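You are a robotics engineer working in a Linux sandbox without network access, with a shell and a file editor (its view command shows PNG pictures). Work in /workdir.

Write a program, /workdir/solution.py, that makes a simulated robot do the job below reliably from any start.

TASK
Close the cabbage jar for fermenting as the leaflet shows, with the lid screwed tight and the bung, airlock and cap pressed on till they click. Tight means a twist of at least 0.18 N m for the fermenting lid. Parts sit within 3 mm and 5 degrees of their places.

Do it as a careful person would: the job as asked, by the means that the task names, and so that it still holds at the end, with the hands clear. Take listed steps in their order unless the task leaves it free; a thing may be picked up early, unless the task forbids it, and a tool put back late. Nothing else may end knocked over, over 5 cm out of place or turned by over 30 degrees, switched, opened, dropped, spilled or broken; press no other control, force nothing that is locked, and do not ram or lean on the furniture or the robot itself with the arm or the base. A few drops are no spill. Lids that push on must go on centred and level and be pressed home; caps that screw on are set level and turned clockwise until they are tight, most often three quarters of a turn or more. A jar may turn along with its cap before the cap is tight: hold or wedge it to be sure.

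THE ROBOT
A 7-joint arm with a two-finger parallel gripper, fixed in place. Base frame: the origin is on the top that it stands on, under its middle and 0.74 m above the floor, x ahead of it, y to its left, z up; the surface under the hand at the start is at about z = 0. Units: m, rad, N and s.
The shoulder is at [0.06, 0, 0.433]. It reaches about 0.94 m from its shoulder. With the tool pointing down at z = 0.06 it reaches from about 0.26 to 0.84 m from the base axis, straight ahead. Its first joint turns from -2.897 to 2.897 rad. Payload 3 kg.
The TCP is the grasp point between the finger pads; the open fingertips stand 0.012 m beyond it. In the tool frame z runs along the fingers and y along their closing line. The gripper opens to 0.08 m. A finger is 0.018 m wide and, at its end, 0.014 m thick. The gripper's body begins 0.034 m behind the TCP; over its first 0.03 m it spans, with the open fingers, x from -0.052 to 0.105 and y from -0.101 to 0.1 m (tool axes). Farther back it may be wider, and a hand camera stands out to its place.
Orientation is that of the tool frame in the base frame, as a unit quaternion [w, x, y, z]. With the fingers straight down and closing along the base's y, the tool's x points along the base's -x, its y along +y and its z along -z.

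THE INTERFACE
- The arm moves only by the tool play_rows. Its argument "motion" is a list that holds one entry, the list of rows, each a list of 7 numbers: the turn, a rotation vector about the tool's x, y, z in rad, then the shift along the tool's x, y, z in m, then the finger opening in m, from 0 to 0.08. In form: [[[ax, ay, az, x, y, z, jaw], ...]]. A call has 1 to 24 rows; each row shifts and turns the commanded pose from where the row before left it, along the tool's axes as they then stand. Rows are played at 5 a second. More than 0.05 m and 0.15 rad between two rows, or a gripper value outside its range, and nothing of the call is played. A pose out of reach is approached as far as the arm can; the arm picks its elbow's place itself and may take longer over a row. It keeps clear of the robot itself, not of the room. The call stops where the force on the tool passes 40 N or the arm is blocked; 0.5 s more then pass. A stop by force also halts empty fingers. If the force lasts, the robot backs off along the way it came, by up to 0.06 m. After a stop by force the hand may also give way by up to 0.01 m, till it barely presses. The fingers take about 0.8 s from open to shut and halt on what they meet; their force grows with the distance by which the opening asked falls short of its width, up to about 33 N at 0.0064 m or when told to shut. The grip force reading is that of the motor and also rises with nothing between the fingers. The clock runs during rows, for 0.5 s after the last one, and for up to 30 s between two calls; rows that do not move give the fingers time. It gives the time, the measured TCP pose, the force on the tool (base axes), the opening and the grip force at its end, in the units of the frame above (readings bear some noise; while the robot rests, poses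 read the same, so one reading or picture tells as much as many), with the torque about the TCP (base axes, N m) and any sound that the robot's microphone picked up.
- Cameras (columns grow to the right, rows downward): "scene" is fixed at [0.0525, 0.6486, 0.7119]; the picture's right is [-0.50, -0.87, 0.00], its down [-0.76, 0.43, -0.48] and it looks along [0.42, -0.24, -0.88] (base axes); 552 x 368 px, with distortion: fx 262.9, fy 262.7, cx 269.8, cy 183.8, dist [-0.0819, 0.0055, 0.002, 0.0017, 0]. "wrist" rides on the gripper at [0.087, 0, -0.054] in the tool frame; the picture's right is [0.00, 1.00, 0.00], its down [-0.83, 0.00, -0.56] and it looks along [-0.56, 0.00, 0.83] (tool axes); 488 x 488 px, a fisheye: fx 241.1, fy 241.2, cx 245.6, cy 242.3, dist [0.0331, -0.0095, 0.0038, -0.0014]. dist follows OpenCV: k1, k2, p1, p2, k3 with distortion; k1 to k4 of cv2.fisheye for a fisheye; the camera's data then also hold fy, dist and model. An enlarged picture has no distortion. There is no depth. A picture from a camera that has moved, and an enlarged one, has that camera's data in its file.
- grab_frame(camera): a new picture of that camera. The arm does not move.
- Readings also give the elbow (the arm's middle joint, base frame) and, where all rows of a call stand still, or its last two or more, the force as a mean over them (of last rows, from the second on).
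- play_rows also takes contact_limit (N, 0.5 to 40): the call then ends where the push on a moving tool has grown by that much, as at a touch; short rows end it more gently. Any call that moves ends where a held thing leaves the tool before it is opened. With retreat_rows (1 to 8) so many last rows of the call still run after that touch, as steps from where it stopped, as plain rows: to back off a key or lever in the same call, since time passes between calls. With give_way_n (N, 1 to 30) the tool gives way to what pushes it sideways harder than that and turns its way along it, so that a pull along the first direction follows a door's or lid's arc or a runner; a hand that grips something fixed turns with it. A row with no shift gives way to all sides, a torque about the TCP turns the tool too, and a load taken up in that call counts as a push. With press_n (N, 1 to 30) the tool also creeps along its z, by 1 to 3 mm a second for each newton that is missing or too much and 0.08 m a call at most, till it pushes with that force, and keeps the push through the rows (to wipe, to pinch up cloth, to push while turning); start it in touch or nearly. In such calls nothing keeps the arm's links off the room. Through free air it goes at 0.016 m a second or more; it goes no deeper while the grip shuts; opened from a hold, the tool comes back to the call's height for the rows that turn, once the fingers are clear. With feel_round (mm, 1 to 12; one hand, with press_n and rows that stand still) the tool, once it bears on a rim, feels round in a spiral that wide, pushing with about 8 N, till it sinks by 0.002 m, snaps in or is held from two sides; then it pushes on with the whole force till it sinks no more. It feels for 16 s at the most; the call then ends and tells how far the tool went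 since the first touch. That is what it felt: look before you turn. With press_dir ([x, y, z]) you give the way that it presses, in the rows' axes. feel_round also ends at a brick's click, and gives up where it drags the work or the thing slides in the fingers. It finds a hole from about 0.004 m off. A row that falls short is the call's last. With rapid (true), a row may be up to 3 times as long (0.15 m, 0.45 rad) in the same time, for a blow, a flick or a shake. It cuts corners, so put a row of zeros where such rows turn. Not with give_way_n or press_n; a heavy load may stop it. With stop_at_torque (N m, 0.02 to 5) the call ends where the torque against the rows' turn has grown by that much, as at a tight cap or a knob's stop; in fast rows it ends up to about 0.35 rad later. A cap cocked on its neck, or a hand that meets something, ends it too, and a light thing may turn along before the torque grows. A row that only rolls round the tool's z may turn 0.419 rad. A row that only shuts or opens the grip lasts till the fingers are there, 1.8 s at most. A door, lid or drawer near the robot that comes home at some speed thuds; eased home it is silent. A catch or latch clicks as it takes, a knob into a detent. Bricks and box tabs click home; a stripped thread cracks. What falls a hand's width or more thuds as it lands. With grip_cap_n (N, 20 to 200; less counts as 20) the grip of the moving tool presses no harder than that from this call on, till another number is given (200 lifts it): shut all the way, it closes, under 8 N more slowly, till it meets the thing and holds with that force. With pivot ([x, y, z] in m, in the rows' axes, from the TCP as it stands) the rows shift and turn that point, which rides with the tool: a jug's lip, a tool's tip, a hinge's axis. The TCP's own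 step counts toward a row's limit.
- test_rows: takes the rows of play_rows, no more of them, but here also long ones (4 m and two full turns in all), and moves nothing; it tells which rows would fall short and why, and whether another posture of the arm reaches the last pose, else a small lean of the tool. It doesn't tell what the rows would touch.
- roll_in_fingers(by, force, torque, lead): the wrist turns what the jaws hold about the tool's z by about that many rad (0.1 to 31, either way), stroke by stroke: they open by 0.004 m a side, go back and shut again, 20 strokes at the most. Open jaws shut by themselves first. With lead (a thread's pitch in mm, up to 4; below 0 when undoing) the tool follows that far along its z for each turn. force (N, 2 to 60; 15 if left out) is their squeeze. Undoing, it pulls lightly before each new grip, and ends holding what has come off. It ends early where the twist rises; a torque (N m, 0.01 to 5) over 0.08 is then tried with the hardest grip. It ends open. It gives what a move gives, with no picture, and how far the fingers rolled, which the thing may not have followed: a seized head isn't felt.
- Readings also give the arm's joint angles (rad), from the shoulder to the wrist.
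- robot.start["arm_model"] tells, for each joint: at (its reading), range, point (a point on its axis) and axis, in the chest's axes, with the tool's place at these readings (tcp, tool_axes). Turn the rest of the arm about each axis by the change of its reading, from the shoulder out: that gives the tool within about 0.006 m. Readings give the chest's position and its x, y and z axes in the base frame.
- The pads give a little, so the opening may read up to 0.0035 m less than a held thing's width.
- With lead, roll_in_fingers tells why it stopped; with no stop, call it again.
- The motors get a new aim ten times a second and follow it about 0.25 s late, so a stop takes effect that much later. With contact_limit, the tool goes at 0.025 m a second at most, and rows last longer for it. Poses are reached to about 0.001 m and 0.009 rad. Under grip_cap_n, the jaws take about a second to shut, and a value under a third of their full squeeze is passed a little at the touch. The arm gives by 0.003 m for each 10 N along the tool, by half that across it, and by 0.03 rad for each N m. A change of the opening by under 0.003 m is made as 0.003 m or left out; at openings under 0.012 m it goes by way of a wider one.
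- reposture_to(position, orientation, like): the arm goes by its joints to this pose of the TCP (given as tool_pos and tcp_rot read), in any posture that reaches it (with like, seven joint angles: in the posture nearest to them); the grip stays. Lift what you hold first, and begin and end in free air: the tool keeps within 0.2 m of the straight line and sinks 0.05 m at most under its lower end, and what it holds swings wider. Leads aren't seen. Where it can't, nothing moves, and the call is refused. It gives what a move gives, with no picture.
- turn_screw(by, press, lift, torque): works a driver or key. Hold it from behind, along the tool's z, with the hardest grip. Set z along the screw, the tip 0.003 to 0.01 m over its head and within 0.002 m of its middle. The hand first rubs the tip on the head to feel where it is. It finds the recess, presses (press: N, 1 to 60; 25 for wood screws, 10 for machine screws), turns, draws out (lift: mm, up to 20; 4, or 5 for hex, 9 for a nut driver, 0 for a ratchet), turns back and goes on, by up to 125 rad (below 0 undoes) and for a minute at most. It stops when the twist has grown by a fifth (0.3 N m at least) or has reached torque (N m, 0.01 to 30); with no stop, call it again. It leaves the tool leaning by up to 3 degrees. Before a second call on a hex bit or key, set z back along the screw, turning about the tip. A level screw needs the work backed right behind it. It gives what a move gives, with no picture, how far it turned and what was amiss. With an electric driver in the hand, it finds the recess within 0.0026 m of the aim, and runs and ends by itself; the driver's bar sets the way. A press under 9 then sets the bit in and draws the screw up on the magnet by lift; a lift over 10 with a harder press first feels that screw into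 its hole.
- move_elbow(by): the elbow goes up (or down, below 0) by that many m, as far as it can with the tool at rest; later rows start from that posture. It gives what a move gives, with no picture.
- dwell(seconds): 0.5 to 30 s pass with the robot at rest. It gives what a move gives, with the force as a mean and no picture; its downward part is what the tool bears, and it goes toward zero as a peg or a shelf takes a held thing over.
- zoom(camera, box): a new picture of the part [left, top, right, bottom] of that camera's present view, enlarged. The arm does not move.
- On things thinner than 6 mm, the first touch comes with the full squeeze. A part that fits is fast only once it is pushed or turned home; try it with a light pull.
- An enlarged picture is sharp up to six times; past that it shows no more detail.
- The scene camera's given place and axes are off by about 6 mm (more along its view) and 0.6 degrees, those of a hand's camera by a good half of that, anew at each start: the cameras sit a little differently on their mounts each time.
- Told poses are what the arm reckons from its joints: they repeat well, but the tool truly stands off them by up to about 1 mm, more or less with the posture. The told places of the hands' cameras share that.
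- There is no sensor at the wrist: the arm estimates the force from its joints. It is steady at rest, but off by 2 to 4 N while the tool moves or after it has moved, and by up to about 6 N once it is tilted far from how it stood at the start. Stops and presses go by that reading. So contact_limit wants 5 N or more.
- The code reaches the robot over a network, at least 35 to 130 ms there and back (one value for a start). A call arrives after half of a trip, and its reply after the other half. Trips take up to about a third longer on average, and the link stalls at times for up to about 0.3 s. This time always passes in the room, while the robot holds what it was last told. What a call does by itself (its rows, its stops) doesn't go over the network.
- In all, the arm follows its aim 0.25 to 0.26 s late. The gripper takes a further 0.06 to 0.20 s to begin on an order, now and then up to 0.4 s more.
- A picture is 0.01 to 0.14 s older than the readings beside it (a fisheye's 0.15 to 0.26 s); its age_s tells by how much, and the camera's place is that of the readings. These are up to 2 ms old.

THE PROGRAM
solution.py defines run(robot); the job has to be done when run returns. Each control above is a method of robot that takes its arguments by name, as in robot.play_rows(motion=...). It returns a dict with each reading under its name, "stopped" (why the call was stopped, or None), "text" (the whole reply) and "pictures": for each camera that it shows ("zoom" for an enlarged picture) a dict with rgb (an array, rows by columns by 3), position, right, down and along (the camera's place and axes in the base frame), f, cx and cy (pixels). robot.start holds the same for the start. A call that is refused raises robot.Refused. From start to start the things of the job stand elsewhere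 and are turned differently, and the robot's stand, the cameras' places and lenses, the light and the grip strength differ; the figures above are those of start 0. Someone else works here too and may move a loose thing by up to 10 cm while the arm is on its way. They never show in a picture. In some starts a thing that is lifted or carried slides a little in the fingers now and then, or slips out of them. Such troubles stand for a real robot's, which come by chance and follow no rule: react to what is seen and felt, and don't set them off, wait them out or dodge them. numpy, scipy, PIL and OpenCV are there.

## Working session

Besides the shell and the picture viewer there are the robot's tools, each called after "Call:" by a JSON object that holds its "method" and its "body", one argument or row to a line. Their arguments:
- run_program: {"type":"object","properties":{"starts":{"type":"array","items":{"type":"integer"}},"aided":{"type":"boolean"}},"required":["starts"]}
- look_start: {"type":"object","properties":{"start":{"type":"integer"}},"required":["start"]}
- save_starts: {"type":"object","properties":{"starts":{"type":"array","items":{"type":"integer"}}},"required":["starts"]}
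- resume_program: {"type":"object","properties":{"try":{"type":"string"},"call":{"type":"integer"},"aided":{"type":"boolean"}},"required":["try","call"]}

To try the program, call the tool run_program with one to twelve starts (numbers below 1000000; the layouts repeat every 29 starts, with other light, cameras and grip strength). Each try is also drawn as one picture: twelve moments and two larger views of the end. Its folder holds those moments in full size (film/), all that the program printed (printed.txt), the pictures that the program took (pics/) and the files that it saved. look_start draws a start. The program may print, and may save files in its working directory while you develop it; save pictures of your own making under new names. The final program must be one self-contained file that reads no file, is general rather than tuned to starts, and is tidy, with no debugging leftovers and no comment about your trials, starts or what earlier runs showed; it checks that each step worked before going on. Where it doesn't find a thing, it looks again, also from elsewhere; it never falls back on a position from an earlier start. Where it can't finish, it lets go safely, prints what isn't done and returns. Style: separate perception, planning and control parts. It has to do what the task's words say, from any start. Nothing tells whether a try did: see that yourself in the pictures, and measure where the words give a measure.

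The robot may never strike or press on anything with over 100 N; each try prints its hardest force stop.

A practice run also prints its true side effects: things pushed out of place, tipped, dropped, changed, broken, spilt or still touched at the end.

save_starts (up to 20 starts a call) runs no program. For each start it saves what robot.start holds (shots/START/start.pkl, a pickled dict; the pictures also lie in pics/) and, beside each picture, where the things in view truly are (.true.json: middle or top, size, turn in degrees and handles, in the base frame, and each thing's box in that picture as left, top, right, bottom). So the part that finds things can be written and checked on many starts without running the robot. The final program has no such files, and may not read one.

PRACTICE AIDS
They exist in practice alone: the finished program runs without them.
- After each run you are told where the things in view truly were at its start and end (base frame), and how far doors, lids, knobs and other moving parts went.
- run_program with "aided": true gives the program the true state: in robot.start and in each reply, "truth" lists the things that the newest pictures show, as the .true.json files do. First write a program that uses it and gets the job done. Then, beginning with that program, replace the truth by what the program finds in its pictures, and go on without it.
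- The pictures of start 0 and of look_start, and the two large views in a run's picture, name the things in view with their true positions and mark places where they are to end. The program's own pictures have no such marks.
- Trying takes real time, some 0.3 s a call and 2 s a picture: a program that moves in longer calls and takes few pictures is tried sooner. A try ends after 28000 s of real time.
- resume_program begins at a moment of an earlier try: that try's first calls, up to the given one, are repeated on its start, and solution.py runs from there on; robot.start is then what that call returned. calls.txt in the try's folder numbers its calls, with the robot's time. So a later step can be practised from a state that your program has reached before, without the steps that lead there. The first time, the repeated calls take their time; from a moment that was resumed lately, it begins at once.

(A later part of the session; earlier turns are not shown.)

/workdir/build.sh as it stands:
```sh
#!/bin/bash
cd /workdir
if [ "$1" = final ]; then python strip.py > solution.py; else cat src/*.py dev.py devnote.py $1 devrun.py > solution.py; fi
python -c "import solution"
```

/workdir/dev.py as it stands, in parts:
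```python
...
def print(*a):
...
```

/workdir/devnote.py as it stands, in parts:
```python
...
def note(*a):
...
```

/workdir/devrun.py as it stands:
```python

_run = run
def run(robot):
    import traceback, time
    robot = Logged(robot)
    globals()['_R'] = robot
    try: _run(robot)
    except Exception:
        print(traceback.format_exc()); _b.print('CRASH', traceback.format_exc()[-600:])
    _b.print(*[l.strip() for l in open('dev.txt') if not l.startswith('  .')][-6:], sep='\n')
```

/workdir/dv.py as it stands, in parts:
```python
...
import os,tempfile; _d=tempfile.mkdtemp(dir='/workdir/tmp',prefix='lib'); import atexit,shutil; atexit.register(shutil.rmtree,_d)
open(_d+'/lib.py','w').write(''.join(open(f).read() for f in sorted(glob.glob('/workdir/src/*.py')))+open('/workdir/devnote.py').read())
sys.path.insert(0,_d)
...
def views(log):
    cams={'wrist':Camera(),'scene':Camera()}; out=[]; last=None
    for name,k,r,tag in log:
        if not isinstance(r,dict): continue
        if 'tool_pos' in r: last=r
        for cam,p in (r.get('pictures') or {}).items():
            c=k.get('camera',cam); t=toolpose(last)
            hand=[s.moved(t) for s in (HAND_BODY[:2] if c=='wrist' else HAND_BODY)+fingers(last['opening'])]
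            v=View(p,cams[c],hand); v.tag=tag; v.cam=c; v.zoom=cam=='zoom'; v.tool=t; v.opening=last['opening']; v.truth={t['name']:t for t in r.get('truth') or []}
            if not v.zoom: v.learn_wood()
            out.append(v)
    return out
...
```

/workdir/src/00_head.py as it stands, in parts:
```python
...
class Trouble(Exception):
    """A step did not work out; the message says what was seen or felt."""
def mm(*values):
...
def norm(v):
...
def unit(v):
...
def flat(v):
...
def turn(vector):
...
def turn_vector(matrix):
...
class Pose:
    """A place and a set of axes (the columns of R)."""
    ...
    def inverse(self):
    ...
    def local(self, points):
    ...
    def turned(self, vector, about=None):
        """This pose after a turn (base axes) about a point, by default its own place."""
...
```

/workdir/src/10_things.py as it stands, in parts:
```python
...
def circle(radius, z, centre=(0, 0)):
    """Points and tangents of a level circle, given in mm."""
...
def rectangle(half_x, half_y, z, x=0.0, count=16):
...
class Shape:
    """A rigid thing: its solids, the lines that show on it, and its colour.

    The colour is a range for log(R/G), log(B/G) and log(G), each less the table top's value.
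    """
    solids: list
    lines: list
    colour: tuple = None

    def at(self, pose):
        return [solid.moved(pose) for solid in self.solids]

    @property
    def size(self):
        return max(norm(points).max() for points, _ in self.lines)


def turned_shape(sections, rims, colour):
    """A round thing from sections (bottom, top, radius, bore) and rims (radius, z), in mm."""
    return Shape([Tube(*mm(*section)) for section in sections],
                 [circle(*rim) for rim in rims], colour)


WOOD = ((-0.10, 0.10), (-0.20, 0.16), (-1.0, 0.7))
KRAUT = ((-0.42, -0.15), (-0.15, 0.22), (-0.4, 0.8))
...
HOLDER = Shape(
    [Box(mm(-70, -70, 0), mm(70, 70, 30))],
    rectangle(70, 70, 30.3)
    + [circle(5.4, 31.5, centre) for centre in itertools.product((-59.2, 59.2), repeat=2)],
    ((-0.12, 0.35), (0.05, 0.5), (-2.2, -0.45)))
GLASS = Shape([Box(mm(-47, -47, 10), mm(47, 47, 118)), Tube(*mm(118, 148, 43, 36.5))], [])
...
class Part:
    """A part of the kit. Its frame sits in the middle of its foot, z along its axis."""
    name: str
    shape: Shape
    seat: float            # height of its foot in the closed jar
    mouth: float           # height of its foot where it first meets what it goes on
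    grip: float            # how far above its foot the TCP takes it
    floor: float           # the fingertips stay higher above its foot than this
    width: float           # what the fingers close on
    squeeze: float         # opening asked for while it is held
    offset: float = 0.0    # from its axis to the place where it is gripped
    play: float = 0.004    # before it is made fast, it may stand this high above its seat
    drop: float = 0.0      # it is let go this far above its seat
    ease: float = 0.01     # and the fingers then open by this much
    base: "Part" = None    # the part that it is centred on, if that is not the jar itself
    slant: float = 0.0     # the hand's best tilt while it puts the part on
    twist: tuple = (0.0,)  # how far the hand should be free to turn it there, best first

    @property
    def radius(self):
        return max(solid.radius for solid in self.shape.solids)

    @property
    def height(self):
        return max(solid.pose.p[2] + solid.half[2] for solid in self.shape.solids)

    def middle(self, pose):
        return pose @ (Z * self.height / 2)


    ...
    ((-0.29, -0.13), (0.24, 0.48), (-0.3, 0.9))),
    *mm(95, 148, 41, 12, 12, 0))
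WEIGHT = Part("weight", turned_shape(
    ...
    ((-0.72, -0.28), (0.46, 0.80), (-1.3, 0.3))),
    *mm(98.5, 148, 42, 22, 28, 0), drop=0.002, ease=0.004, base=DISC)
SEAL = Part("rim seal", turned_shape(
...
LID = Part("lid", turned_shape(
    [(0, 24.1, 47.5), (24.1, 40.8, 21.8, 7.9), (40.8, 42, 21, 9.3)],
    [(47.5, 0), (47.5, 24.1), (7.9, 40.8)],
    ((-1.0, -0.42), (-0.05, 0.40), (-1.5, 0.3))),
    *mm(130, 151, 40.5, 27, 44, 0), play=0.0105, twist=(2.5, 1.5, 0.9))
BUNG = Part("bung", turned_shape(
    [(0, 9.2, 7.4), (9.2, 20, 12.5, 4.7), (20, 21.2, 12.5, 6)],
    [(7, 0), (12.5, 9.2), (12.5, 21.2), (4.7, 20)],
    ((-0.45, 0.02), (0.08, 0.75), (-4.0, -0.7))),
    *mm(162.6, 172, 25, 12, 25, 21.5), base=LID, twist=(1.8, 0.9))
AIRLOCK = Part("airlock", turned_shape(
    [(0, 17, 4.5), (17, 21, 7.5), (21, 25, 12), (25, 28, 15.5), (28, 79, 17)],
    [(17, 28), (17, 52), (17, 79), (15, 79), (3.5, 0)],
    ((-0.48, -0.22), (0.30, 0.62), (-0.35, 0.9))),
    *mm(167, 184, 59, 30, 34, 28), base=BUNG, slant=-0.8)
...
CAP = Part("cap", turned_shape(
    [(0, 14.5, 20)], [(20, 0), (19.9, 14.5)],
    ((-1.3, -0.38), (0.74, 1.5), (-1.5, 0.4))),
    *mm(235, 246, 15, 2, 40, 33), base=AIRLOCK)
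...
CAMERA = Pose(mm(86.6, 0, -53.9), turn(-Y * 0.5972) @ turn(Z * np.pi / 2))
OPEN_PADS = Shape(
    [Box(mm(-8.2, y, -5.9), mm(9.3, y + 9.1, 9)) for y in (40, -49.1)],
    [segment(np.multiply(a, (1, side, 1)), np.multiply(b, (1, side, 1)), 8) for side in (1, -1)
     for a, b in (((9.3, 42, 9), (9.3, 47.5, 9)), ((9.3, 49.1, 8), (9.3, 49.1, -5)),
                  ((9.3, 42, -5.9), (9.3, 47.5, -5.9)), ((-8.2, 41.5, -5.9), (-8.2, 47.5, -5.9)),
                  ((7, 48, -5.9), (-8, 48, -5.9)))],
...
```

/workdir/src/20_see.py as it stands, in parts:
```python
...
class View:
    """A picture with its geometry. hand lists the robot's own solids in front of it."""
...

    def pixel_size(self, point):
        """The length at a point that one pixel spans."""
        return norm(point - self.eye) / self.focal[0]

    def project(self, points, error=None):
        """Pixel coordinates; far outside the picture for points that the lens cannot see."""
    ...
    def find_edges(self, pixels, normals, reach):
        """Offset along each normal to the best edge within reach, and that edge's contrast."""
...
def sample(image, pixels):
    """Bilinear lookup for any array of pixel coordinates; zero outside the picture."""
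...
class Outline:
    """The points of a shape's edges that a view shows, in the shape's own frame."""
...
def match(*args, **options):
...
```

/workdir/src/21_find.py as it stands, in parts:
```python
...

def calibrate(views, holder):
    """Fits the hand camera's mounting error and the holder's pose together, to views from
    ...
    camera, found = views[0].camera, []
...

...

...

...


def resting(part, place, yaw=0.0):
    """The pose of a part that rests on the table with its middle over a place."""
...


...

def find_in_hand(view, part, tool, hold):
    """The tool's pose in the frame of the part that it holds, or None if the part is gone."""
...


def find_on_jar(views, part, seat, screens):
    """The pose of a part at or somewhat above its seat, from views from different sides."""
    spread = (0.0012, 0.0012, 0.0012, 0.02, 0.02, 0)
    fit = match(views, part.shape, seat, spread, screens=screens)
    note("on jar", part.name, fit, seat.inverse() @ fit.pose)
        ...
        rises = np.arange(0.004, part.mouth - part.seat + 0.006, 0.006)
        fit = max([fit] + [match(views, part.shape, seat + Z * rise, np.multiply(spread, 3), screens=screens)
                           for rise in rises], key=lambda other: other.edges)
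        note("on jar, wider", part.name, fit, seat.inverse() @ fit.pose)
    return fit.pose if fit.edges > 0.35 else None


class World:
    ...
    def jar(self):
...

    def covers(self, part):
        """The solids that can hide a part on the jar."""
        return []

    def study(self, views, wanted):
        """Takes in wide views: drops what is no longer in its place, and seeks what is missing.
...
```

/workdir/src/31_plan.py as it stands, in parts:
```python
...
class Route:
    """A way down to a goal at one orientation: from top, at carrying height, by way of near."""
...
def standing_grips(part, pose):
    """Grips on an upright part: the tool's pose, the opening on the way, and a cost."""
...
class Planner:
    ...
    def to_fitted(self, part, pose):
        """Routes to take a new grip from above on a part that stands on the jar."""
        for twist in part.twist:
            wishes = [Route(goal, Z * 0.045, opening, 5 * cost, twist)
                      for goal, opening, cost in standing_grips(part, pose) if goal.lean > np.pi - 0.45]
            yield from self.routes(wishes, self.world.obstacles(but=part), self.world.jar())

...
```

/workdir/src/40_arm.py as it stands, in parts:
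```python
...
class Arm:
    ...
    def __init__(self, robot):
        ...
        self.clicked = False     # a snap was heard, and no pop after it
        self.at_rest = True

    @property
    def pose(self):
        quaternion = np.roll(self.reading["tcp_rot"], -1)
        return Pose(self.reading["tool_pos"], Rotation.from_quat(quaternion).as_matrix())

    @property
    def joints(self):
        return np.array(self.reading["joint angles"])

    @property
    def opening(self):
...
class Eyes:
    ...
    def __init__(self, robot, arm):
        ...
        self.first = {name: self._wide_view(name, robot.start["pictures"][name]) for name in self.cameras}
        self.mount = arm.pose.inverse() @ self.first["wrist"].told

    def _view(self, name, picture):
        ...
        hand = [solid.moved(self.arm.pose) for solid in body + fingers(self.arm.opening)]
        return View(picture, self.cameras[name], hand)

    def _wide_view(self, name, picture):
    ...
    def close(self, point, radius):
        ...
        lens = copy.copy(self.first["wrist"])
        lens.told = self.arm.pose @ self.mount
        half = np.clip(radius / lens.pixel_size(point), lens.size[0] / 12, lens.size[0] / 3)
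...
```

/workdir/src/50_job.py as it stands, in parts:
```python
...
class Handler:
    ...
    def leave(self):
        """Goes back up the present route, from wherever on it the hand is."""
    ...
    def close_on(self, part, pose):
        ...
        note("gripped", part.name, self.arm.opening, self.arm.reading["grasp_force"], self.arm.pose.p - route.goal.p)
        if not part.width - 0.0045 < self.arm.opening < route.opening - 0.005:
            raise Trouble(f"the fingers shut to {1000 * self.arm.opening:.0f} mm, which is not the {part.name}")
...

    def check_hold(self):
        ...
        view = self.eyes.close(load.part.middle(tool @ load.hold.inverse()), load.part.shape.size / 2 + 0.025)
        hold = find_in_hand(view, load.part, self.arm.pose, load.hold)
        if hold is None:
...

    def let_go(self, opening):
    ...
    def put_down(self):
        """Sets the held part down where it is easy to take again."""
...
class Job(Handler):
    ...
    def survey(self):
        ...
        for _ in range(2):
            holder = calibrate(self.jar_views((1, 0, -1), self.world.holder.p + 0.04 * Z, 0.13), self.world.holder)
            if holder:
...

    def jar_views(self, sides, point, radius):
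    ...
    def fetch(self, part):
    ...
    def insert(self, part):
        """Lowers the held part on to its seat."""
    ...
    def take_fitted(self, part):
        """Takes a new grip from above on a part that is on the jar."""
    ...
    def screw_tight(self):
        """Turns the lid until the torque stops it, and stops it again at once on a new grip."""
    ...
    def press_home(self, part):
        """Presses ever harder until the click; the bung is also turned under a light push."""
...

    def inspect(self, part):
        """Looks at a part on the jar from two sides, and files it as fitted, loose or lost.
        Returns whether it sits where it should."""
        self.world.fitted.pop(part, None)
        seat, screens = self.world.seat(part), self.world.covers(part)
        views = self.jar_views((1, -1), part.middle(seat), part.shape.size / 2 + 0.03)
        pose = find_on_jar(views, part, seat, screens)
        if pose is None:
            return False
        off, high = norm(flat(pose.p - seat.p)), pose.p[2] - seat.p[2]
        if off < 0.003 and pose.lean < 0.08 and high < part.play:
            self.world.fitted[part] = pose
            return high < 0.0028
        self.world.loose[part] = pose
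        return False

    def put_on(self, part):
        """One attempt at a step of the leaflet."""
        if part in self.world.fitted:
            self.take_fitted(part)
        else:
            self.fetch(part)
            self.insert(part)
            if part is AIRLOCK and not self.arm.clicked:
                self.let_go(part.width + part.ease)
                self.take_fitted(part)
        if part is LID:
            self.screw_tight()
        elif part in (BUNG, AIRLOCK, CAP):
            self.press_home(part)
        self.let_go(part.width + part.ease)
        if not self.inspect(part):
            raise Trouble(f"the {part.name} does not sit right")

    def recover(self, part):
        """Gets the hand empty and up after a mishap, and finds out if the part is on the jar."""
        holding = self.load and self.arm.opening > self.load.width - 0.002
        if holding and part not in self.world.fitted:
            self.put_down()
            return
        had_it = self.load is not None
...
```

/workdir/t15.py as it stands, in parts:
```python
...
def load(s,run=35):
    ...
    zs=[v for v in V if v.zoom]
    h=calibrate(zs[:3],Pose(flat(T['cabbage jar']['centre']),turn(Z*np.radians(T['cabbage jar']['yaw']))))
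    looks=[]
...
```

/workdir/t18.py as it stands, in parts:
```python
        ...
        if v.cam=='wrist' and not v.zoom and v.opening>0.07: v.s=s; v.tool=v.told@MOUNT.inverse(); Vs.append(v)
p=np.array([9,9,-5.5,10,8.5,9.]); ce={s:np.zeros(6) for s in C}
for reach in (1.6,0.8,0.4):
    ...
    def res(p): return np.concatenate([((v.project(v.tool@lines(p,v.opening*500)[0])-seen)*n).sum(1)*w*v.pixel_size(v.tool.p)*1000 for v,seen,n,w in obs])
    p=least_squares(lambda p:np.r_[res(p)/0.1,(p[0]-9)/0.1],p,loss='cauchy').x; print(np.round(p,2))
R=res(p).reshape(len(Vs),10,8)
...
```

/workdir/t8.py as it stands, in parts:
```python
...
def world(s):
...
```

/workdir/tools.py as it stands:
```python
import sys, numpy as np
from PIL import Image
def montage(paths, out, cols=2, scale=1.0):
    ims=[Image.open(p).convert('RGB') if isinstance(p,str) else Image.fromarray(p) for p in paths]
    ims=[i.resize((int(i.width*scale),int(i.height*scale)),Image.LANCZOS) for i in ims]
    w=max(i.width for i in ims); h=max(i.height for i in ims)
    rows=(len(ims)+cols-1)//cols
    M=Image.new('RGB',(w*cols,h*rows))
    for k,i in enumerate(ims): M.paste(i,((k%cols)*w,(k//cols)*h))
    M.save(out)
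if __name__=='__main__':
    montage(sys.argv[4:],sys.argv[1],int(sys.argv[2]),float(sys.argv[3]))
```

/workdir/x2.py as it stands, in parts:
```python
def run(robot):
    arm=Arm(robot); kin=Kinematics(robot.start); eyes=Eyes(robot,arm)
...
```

```bash
cd /workdir; sed -i 's/(p\[0\]-9)\/0.1/(p[0]-9.3)*1000/; s/p=np.array(\[9,9,/p=np.array([9.3,9,/' t18.py; python t18.py | sed -n '3p;4p;12p;19p;26p'
cat > ed.py <<'E'
def sub(f,a,b,n=1):
    f='/workdir/src/'+{'head':'00_head','things':'10_things','see':'20_see','find':'21_find','kin':'30_kin','plan':'31_plan','arm':'40_arm','job':'50_job'}[f]+'.py'
    s=open(f).read(); assert s.count(a)>=1,(f,a); assert n==0 or s.count(a)==1,('many',f,a); open(f,'w').write(s.replace(a,b))
def between(f,a,b,new):
    f='/workdir/src/'+{'head':'00_head','things':'10_things','see':'20_see','find':'21_find','kin':'30_kin','plan':'31_plan','arm':'40_arm','job':'50_job'}[f]+'.py'
    s=open(f).read(); i=s.index(a); j=s.index(b,i) if b else len(s); open(f,'w').write(s[:i]+new+s[j:])
E
python - <<'E'
from ed import *
between('find','def calibrate(','def resting(','''def sighting(view, shape, guess, spread, **options):
    """A shape's outline, the pixels where the view shows it, and their weights; or None."""
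    fit = match([view], shape, guess, spread, **options)
    if fit.edges < 0.5:
        return None
    outline = Outline(view, shape, fit.pose, options.get("screens", ()))
    offset, contrast = view.find_edges(outline.pixels, outline.normals, 2)
    return outline, outline.pixels + offset[:, None] * outline.normals, np.clip(contrast / 8, 0, 1)


def calibrate(holder, holder_views, open_hand_views):
    """Fits the hand camera's mounting error and the holder's pose together, to the holder from
    different sides and to the finger pads. Returns the holder's pose, or None if they disagree."""
    far = [sighting(view, HOLDER, holder, (0.006, 0.006, 0.004, 0.015, 0.015, 0.03), screens=GLASS.at(holder))
           for view in holder_views]
    near = [sighting(view.unscreened(), OPEN_PADS, view.tool, (0.003, 0.003, 0.005, 0.01, 0.01, 0.01), axes=view.told.R)
            for view in open_hand_views]
    far, near = list(filter(None, far)), list(filter(None, near))
    if len(far) < 2 or not near:
        return None
    spread = np.r_[0.003, 0.003, 0.005, [0.006] * 3, 0.02, 0.02, 0.001, 0.1]

    def holder_at(state):
        return holder.turned(Z * state[9]) + state[6:9]

    def misses(state, sightings):
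        return np.concatenate([
            ((outline.view.project(pose @ outline.points, state[:6]) - seen) * outline.normals).sum(1) * weight
            for outline, seen, weight in sightings
            for pose in [holder_at(state) if sightings is far else outline.view.tool]])

    state = least_squares(lambda s: np.r_[misses(s * spread, far), misses(s * spread, near), 0.5 * s],
                          np.zeros(10), loss="soft_l1", f_scale=0.5).x * spread
    note("calibrated", len(far), len(near), [np.median(abs(misses(state, group))) for group in (far, near)])
    if max(np.median(abs(misses(state, group))) for group in (far, near)) > 0.8:
        return None
    holder_views[0].camera.error = state[:6]
    return holder_at(state)


''')
sub('see','''    def pixel_size(self''','''    @property
    def tool(self):
        """The pose of the tool that carries the camera; steadier than the arm's own reading."""
        return self.told @ CAMERA.inverse()

    def unscreened(self):
        """This view, for looking at the hand itself."""
        view = copy.copy(self)
        view.hand = []
        return view

    def pixel_size(self''')
s=open('dv.py').read().replace("v.tool=t; ","v.reading=t; "); open('dv.py','w').write(s)
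s=open('t15.py').read().replace("h=calibrate(zs[:3],Pose(flat(T['cabbage jar']['centre']),turn(Z*np.radians(T['cabbage jar']['yaw']))))","h=calibrate(Pose(flat(T['cabbage jar']['centre']),turn(Z*np.radians(T['cabbage jar']['yaw']))),zs[:3],[v for v in V if v.cam=='wrist' and not v.zoom][:6])"); open('t15.py','w').write(s)
E
cat > t21.py <<'E'
from t15 import *
import pickle
np.set_printoptions(suppress=True,linewidth=200,precision=2)
C=pickle.load(open('tmp/cams.pkl','rb'))
for s in C:
    t0=time.time(); V,h,looks=load(s); print(s,V[1].camera.error*1000,C[s]*1000,h.p*1000,time.time()-t0)
    out={}
    for v,p,pose in looks:
        f=match([v],p.shape,pose,(0.002,0.002,0.003,0,0,0.05 if p is AIRLOCK else 0)); out.setdefault(p.name,[]).append((f.pose.p-pose.p*(p is not AIRLOCK)-(p is AIRLOCK)*(0.017*Z+[q for _,pp,q in looks if pp is AIRLOCK][0].p*(1,1,0)),f.edges))
    for k,l in out.items(): print('  ',k,*[str(a*1000)+'%.2f'%b for a,b in l])
E
python t21.py
```

```text
[ 9.3   9.06 -5.89  9.22  8.14  8.06]
13 False 0.0802 -0.02  0.29  0.06  0.03  0.11 -0.01 -0.01 -0.11  0.05  0.08
0 False 0.08  0.02  0.34  0.09  0.12  0.01 -0.03  0.16 -0.08 -0.03  0.20
9 False 0.08 -0.07  0.35 -0.06 -0.03  0.29  0.26  0.19  0.09  0.33  0.00
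14 False 0.0799 -0.39  0.10 -0.11 -0.25  0.18  0.08  0.10 -0.00  0.14  0.02
  .  calibrated 3 6 [np.float64(0.18130491186675005), np.float64(0.1584504644276379)]
13 [ 3.06  1.25  7.66  1.83 -2.41 -1.24] [ 2.81  1.12  7.5   1.27 -1.77 -1.21] [ 360.13 -255.2     1.2 ] 2.18304705619812
   follower disc [0.88 0.23 0.25]0.94 [0.63 0.34 0.35]0.89 [0.86 0.49 0.01]0.89
   weight [-0.36  0.73 -0.02]0.92 [-0.04  0.71  0.11]0.90 [-0.38  0.42  0.58]0.93 [-0.03  0.49  0.11]0.92
   rim seal [-0.04  0.84  0.09]0.99 [0.03 0.45 0.07]0.99
   lid [ 0.42  0.36 -0.25]0.97 [ 0.52 -0.07  0.15]0.83
   bung [ 1.07 -0.09 -0.16]0.96 [ 0.42 -0.19 -0.01]0.96
   airlock [ 0.06  0.04 -0.18]0.83 [ 0.01 -0.55  0.31]0.84
   bell [ 0.02 -0.14  0.31]0.96 [-0.04 -0.18  0.3 ]0.95
   cap [ 0.63 -0.34 -0.13]0.98 [ 0.92 -0.76 -0.12]0.94
  .  calibrated 3 6 [np.float64(0.18649320715944073), np.float64(0.14787311622936855)]
0 [ 4.53 -0.18  3.35 -3.6   3.06 -2.64] [ 4.13 -0.27  3.16 -4.21  4.43 -2.86] [256.13 459.28   0.93] 2.330329179763794
   follower disc [ 1.2  -0.22  0.18]0.91 [0.79 0.27 0.12]0.96 [0.74 0.29 0.12]0.91 [1.36 0.07 0.19]0.83
   weight [ 0.75 -0.36 -0.05]0.93 [ 0.18 -0.36  0.07]0.95
   rim seal [ 0.7  -0.49 -0.4 ]0.97 [ 1.01 -0.54 -0.06]0.99
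   lid [ 0.74 -0.43  0.08]0.86 [ 0.72 -0.47 -0.04]0.90
   bung [ 0.21 -0.37 -0.15]0.95 [ 0.79 -0.52 -0.07]0.99
   airlock [ 0.   -0.02 -0.22]0.86 [-0.33 -0.17 -0.08]0.87
   bell [-0.28 -0.43  0.36]0.92 [ 0.   -0.24  0.06]0.99
   cap [ 0.4  -0.25 -0.33]0.99 [ 0.31 -1.02  0.14]0.95
  .  calibrated 3 6 [np.float64(0.1624033931886388), np.float64(0.12459841233794412)]
9 [-0.55  1.54 -2.23 -1.25  5.75 -0.14] [-0.35  1.31 -2.16 -1.64  3.16  4.81] [434.78  73.92   1.24] 1.9788908958435059
   follower disc [ 0.48 -0.45  0.34]0.91 [ 0.45 -0.81  0.33]0.95 [ 0.3  -0.24  0.42]0.86 [ 0.08 -0.71  0.02]0.90
   weight [-0.07 -0.42  0.05]0.89 [0.23 0.02 0.21]0.92 [-0.32 -0.29  0.12]0.89 [ 0.08 -0.21  0.35]0.88
   rim seal [ 0.07 -0.19 -0.05]0.99 [ 0.55 -0.4  -0.34]0.99
   lid [ 0.23 -0.51  0.31]0.97 [-0.26 -0.44  0.08]0.92
   bung [ 0.12 -0.17 -0.05]0.83
   airlock [ 0.13 -0.14 -0.47]0.72 [-0.82  0.22 -1.04]0.75
   bell [ 0.19 -0.54  0.48]1.00
   cap [-0.06  0.3  -0.03]1.00 [ 0.33  0.09 -0.13]1.00
  .  calibrated 3 6 [np.float64(0.17250751836564487), np.float64(0.12423152469717952)]
14 [ 0.27  0.05  5.04 -5.73 -3.75  8.94] [-0.59 -0.28  5.04 -6.59  0.59  4.04] [506.65 145.25   1.39] 2.006577253341675
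   follower disc [ 1.07 -0.24  0.94]0.91 [1.42 0.04 0.74]0.89 [1.13 0.31 0.61]0.83 [ 0.93 -0.14  0.64]0.86
   weight [0.51 0.77 0.78]0.90 [0.43 1.09 0.73]0.93 [0.88 0.72 0.85]0.90 [0.76 0.8  0.86]0.82
   rim seal [1.4  0.26 0.51]0.97 [0.66 0.22 0.84]0.97
   lid [1.11 0.45 0.8 ]0.87 [0.74 0.39 0.83]0.90
   bung [1.08 1.25 0.26]0.90 [0.14 1.08 0.16]0.88
   airlock [-0.    0.01  0.02]0.82 [ 0.31 -0.73  0.34]0.86
   bell [ 0.51 -0.03  0.46]0.94
   cap [ 0.37 -0.2   0.32]0.99 [ 1.11 -0.09  0.16]0.92
```

```bash
cd /workdir; python - <<'E'
from ed import *
sub('things','rectangle(70, 70, 30.3)','rectangle(70.2, 70.2, 30.3)'); sub('things','(-59.2, 59.2)','(-59.4, 59.4)')
sub('things','((9.3, 49.1, 8), (9.3, 49.1, -5))','((9.3, 49.2, 8), (9.3, 49.2, -5))'); sub('things','y + 9.1, 9)) for y in (40, -49.1)','y + 9.2, 9)) for y in (40, -49.2)')
E
cat > t22.py <<'E'
from t15 import *
ims=[]
for s in (13,0,14):
    V,h,looks=load(s); print(h.p)
    for v,p,pose in looks:
        if p is AIRLOCK:
            f=match([v],p.shape,pose,(0.002,0.002,0.0003,0,0,0.05)); P=f.pose
            # rectified view in the plane through the axis facing the camera
            side=unit(np.cross(P.axis,v.eye-P.p)); zz,yy=np.meshgrid(np.arange(-4,84,0.1),np.arange(-22,22,0.1))
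            im=sample(v.rgb,v.project(P.p+(zz[...,None]*P.axis+yy[...,None]*side)/1000)).copy()
            for z in range(0,80,5): cv2.line(im,((z+4)*10,0),((z+4)*10,12 if z%10 else 25),(255,0,0),1)
            for y in (-17,-4.5,4.5,17): cv2.line(im,(0,int((y+22)*10)),(25,int((y+22)*10)),(255,0,0),1)
            for q in Outline(v,p.shape,P).points:
                w=P@q; n=np.cross(P.axis,side); t=((P.p-v.eye)@n)/((w-v.eye)@n); w=v.eye+t*(w-v.eye)-P.p
                cv2.circle(im,(int(w@P.axis*1e4+40),int(w@side*1e4+220)),1,(255,0,255),-1)
            ims.append(im)
montage(ims,'tmp/m1.png',2,1)
E
python t22.py
```

```text
  .  calibrated 3 6 [np.float64(0.1852963703154637), np.float64(0.1854574139355742)]
[ 3.60117931e-01 -2.55220945e-01  8.46642848e-05]
  .  calibrated 3 6 [np.float64(0.19216116541121858), np.float64(0.16734774759715)]
[ 2.56119294e-01  4.59303489e-01 -1.76952941e-04]
  .  calibrated 3 6 [np.float64(0.1889135092912534), np.float64(0.15764117797321436)]
[5.06671274e-01 1.45245495e-01 2.91542541e-04]
```

View /workdir/tmp/m1.png

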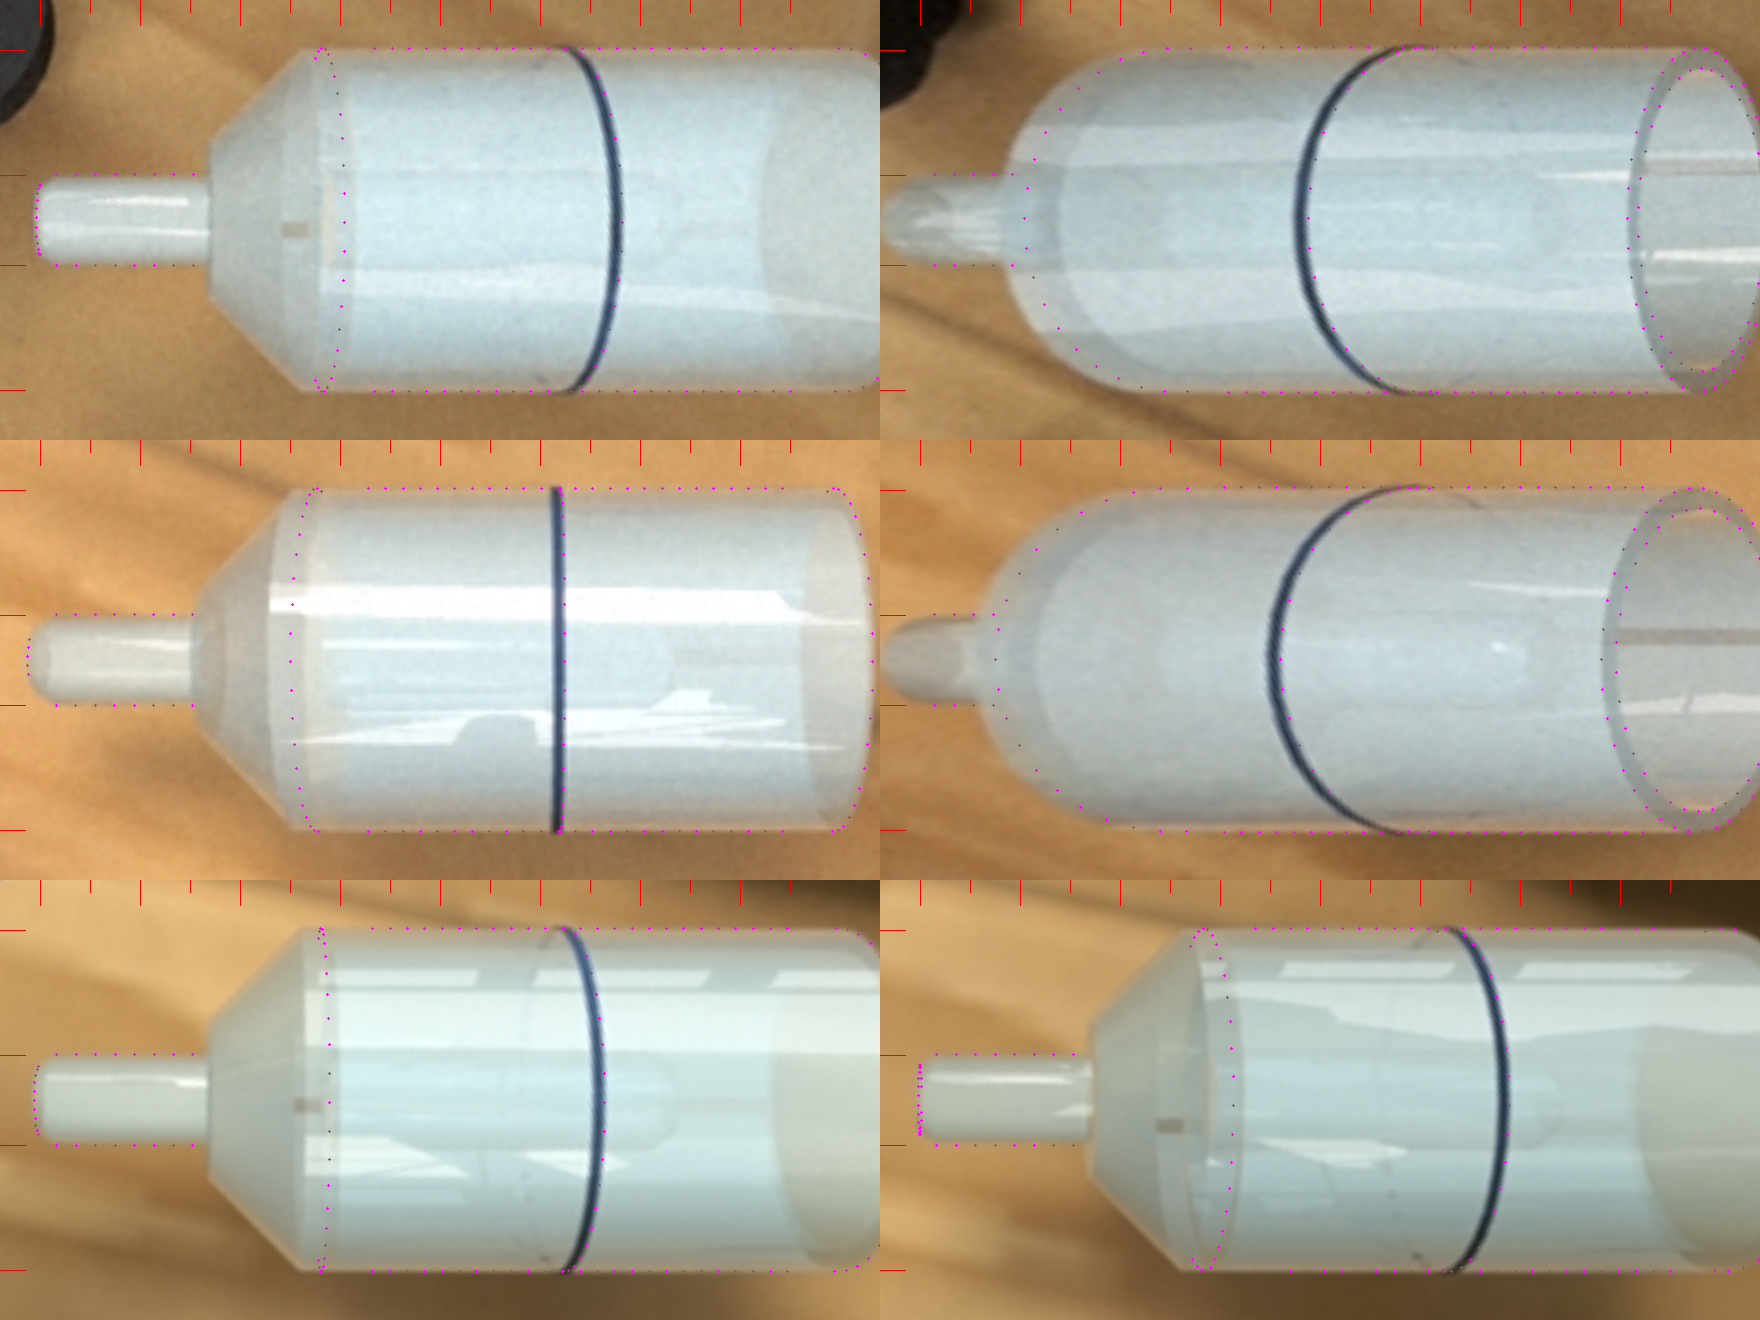

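```bash
cd /workdir; python - <<'E'
from ed import *
sub('things','''[(0, 17, 4.5), (17, 21, 7.5), (21, 25, 12), (25, 28, 15.5), (28, 79, 17)],
    [(17, 28), (17, 52), (17, 79), (15, 79), (3.5, 0)],''','''[(0, 17, 4.25), (17, 20, 8), (20, 23, 11), (23, 26, 14), (26, 79, 17)],
    [(3.3, 0), (8, 17), (17, 26), (17.1, 51), (17.1, 52.1), (17, 79), (14.8, 79)],''')
sub('things','ease: float = 0.01     #','ease: float = 0.012    #')
sub('things','*mm(95, 148, 41, 12, 12, 0))','*mm(95, 148, 41, 12, 12, 0), ease=0.009)')
sub('things','*mm(98.5, 148, 42, 22, 28, 0), drop=0.002','*mm(99, 148, 42, 22, 28, 0), drop=0.001')
sub('things','play: float = 0.004 ','play: float = 0.003 ')

sub('arm','''        self.at_rest = True

    @property
    def pose(self):
        quaternion = np.roll(self.reading["tcp_rot"], -1)
        return Pose(self.reading["tool_pos"], Rotation.from_quat(quaternion).as_matrix())
''','''        self.at_rest = True
        self.trim = Pose()       # from the reading to the pose that the latest picture gave

    @property
    def pose(self):
        quaternion = np.roll(self.reading["tcp_rot"], -1)
        return Pose(self.reading["tool_pos"], Rotation.from_quat(quaternion).as_matrix()) @ self.trim

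    def align(self, pose):
        """Takes a better value for the present pose."""
        self.trim = self.trim @ self.pose.inverse() @ pose
''')
sub('arm','''        self.mount = arm.pose.inverse() @ self.first["wrist"].told
''','')
sub('arm','''        return View(picture, self.cameras[name], hand)
''','''        view = View(picture, self.cameras[name], hand)
        if name == "wrist":
            self.arm.align(view.tool)
        return view
''')
sub('arm','self.arm.pose @ self.mount','self.arm.pose @ CAMERA')
between('find','def find_in_hand(','def find_on_jar','''def find_in_hand(view, part, hold):
    """The tool's pose in the frame of the part that it holds, or None if the part is gone."""
    tool, sway = view.tool, 0.04 if part.offset else 0.01
    fit = match([view], part.shape, tool @ hold.inverse(), (0.003, 0.0005, 0.003, sway, 0.08, sway),
                axes=tool.R, pivot=tool.p)
    note("in hand", part.name, fit, "shift", (tool.local(fit.pose.p) - hold.inverse().p) * 1000, "turn", np.degrees(turn_vector(tool.R.T @ fit.pose.R @ hold.R)))
    return fit.pose.inverse() @ tool if fit.edges > 0.45 else None


''')
sub('find','''    def covers(self, part):
        """The solids that can hide a part on the jar."""
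        return []

''','''    def centred(self, part):
        """Whether a part on the jar stands upright on its axis, at most its play too high."""
        pose, seat = self.fitted[part], self.seat(part)
        return norm(flat(pose.p - seat.p)) < 0.0018 and pose.lean < 0.06 and pose.p[2] - seat.p[2] < part.play

''')
sub('find','def find_on_jar(views, part, seat, screens):','def find_on_jar(views, part, seat):')
sub('find','match(views, part.shape, seat, spread, screens=screens)','match(views, part.shape, seat, spread)')
sub('find','np.multiply(spread, 3), screens=screens)','np.multiply(spread, 3))')
sub('find','return fit.pose if fit.edges > 0.35 else None','return fit.pose if fit.edges > 0.45 else None')
sub('plan','''            wishes = [Route(goal, Z * 0.045, opening, 5 * cost, twist)
                      for goal, opening, cost in standing_grips(part, pose) if goal.lean > np.pi - 0.45]
''','''            wishes = [Route(goal, lead, part.width + part.ease, 5 * cost, twist)
                      for goal, _, cost in standing_grips(part, pose) if goal.lean > np.pi - 0.45]
''')
sub('plan','''        """Routes to take a new grip from above on a part that stands on the jar."""
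''','''        """Routes to take a new grip from above on a part that stands on the jar."""
        lead = Z * max(0.045, part.mouth + 0.016 - part.seat)
''')
sub('job','find_in_hand(view, load.part, self.arm.pose, load.hold)','find_in_hand(view, load.part, load.hold)')
sub('job','''calibrate(self.jar_views((1, 0, -1), self.world.holder.p + 0.04 * Z, 0.13), self.world.holder)''','''calibrate(self.world.holder, self.jar_views((1, 0, -1), self.world.holder.p + 0.04 * Z, 0.13), views)''')
sub('job','route.opening - 0.005:','route.opening - 0.003:')
between('job','    def inspect(self, part):','def run(','''    def inspect(self, part):
        """Looks at the jar from two sides, and notes whether and where it carries the part."""
        self.world.fitted.pop(part, None)
        seat = self.world.seat(part)
        pose = find_on_jar(self.jar_views((1, -1), part.middle(seat), part.shape.size / 2 + 0.03), part, seat)
        if pose:
            self.world.fitted[part] = pose

    def put_on(self, part):
        """One attempt at a step of the leaflet."""
        if part in self.world.fitted:
            centred = self.world.centred(part)
            self.take_fitted(part)
            if not centred:
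                del self.world.fitted[part]
                self.insert(part)
        else:
            self.fetch(part)
            self.insert(part)
            if part is AIRLOCK and not self.arm.clicked:
                self.let_go(part.width + part.ease)
                self.take_fitted(part)
        if part is LID:
            self.screw_tight()
        elif part in (BUNG, AIRLOCK, CAP):
            self.press_home(part)
        self.let_go(part.width + part.ease)
        self.inspect(part)
        if not (part in self.world.fitted and self.world.centred(part)
                and self.world.fitted[part].p[2] < part.seat + 0.0025):
            raise Trouble(f"the {part.name} does not sit right")

    def recover(self, part):
        """Gets the hand empty and up after a mishap, and finds out if the part is on the jar."""
        load, place = self.load, self.arm.pose.p
        if load and self.arm.opening > load.width - 0.002 and part not in self.world.fitted:
            self.put_down()
            return
        self.let_go(max(self.arm.jaw, part.width + part.ease))
        self.leave()
        if load:
            self.world.last_seen[part] = Pose(place)
            if norm(flat(place - self.world.holder.p)) < 0.1:
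                self.inspect(part)

    def complete(self, part):
        for attempt in range(self.ATTEMPTS):
            try:
                if attempt:
                    self.recover(part)
                self.put_on(part)
                return
            except Trouble as trouble:
                print(f"{part.name}: {trouble}")
        raise Trouble(f"the {part.name} could not be put on")


''')
E
./build.sh
```

```text
(no output)
```

Call:
{"method": "run_program", "body": {
  "starts": [13,14],
  "aided": true
}}

```text
start 13: the program ran to its end; ended at 522 s after 362 calls; force stops 0; side effects: none; picture: runs/037_start13/film.png
truly, at the start (base frame, m): follower disc middle [0.487, -0.353, 0.025], turned -88.0 degrees; stoneware weight middle [0.778, -0.138, 0.02], turned -135.0 degrees; rim seal middle [0.526, -0.121, 0.006], turned 115.0 degrees; airlock bell middle [0.191, -0.236, 0.016], turned 126.0 degrees; fermenting lid middle [0.65, -0.352, 0.021], turned 87.0 degrees; rubber bung middle [0.126, -0.364, 0.011], turned -21.0 degrees; airlock middle [0.181, -0.357, 0.017], turned -150.0 degrees; airlock cap middle [-0.069, -0.36, 0.008], turned 46.0 degrees
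truly, at the end (base frame, m): follower disc middle [0.36, -0.255, 0.119], turned 101.0 degrees; stoneware weight middle [0.36, -0.255, 0.119], turned -88.0 degrees; airlock bell middle [0.191, -0.236, 0.016], turned 126.0 degrees; fermenting lid middle [0.36, -0.255, 0.151], turned 17.0 degrees; rubber bung middle [0.36, -0.255, 0.173], turned 19.0 degrees; airlock middle [0.36, -0.255, 0.207], turned -37.0 degrees; airlock cap middle [-0.069, -0.36, 0.008], turned 46.0 degrees; cabbage jar middle [0.36, -0.255, 0.079], turned 175.0 degrees; drying block middle [0.03, -0.24, 0.011], turned -180.0 degrees; leaflet middle [0.346, -0.537, 0.133], turned 175.0 degrees
bell: the hand did not get where it was sent (out of reach)
bell: the hand did not get where it was sent (out of reach)
bell: the hand did not get where it was sent (out of reach)
bell: the hand did not get where it was sent (out of reach)
bell: the hand did not get where it was sent (out of reach)
Stopped: the bell could not be put on. Not done: bell, cap.

start 14: the program ran to its end; ended at 548 s after 361 calls; force stops 0; side effects: none; picture: runs/037_start14/film.png
truly, at the start (base frame, m): follower disc middle [0.551, 0.291, 0.025], turned 1.0 degrees; stoneware weight middle [0.474, 0.394, 0.02], turned -110.0 degrees; rim seal middle [0.623, 0.544, 0.006], turned 17.0 degrees; airlock bell middle [0.415, 0.047, 0.016], turned 68.0 degrees; fermenting lid middle [0.686, 0.198, 0.021], turned 36.0 degrees; rubber bung middle [0.405, 0.194, 0.011], turned 90.0 degrees; airlock middle [0.262, 0.031, 0.017], turned 57.0 degrees; airlock cap middle [0.375, -0.122, 0.008], turned -101.0 degrees; cabbage jar middle [0.506, 0.145, 0.079], turned -135.0 degrees
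truly, at the end (base frame, m): follower disc middle [0.507, 0.144, 0.119], turned -64.0 degrees; stoneware weight middle [0.506, 0.144, 0.119], turned -148.0 degrees; airlock bell middle [0.504, 0.147, 0.217], turned 173.0 degrees; fermenting lid middle [0.506, 0.145, 0.151], turned -125.0 degrees; rubber bung middle [0.506, 0.145, 0.173], turned 141.0 degrees; airlock middle [0.506, 0.145, 0.206], turned 25.0 degrees; airlock cap middle [0.375, -0.122, 0.008], turned -101.0 degrees; cabbage jar middle [0.506, 0.145, 0.079], turned -140.0 degrees; leaflet middle [0.738, -0.023, 0.133], turned -142.0 degrees
bell: the bell does not sit right
bell: the hand finds no clear way
bell: the hand finds no clear way
bell: the hand finds no clear way
bell: the hand finds no clear way
Stopped: the bell could not be put on. Not done: bell, cap.
```

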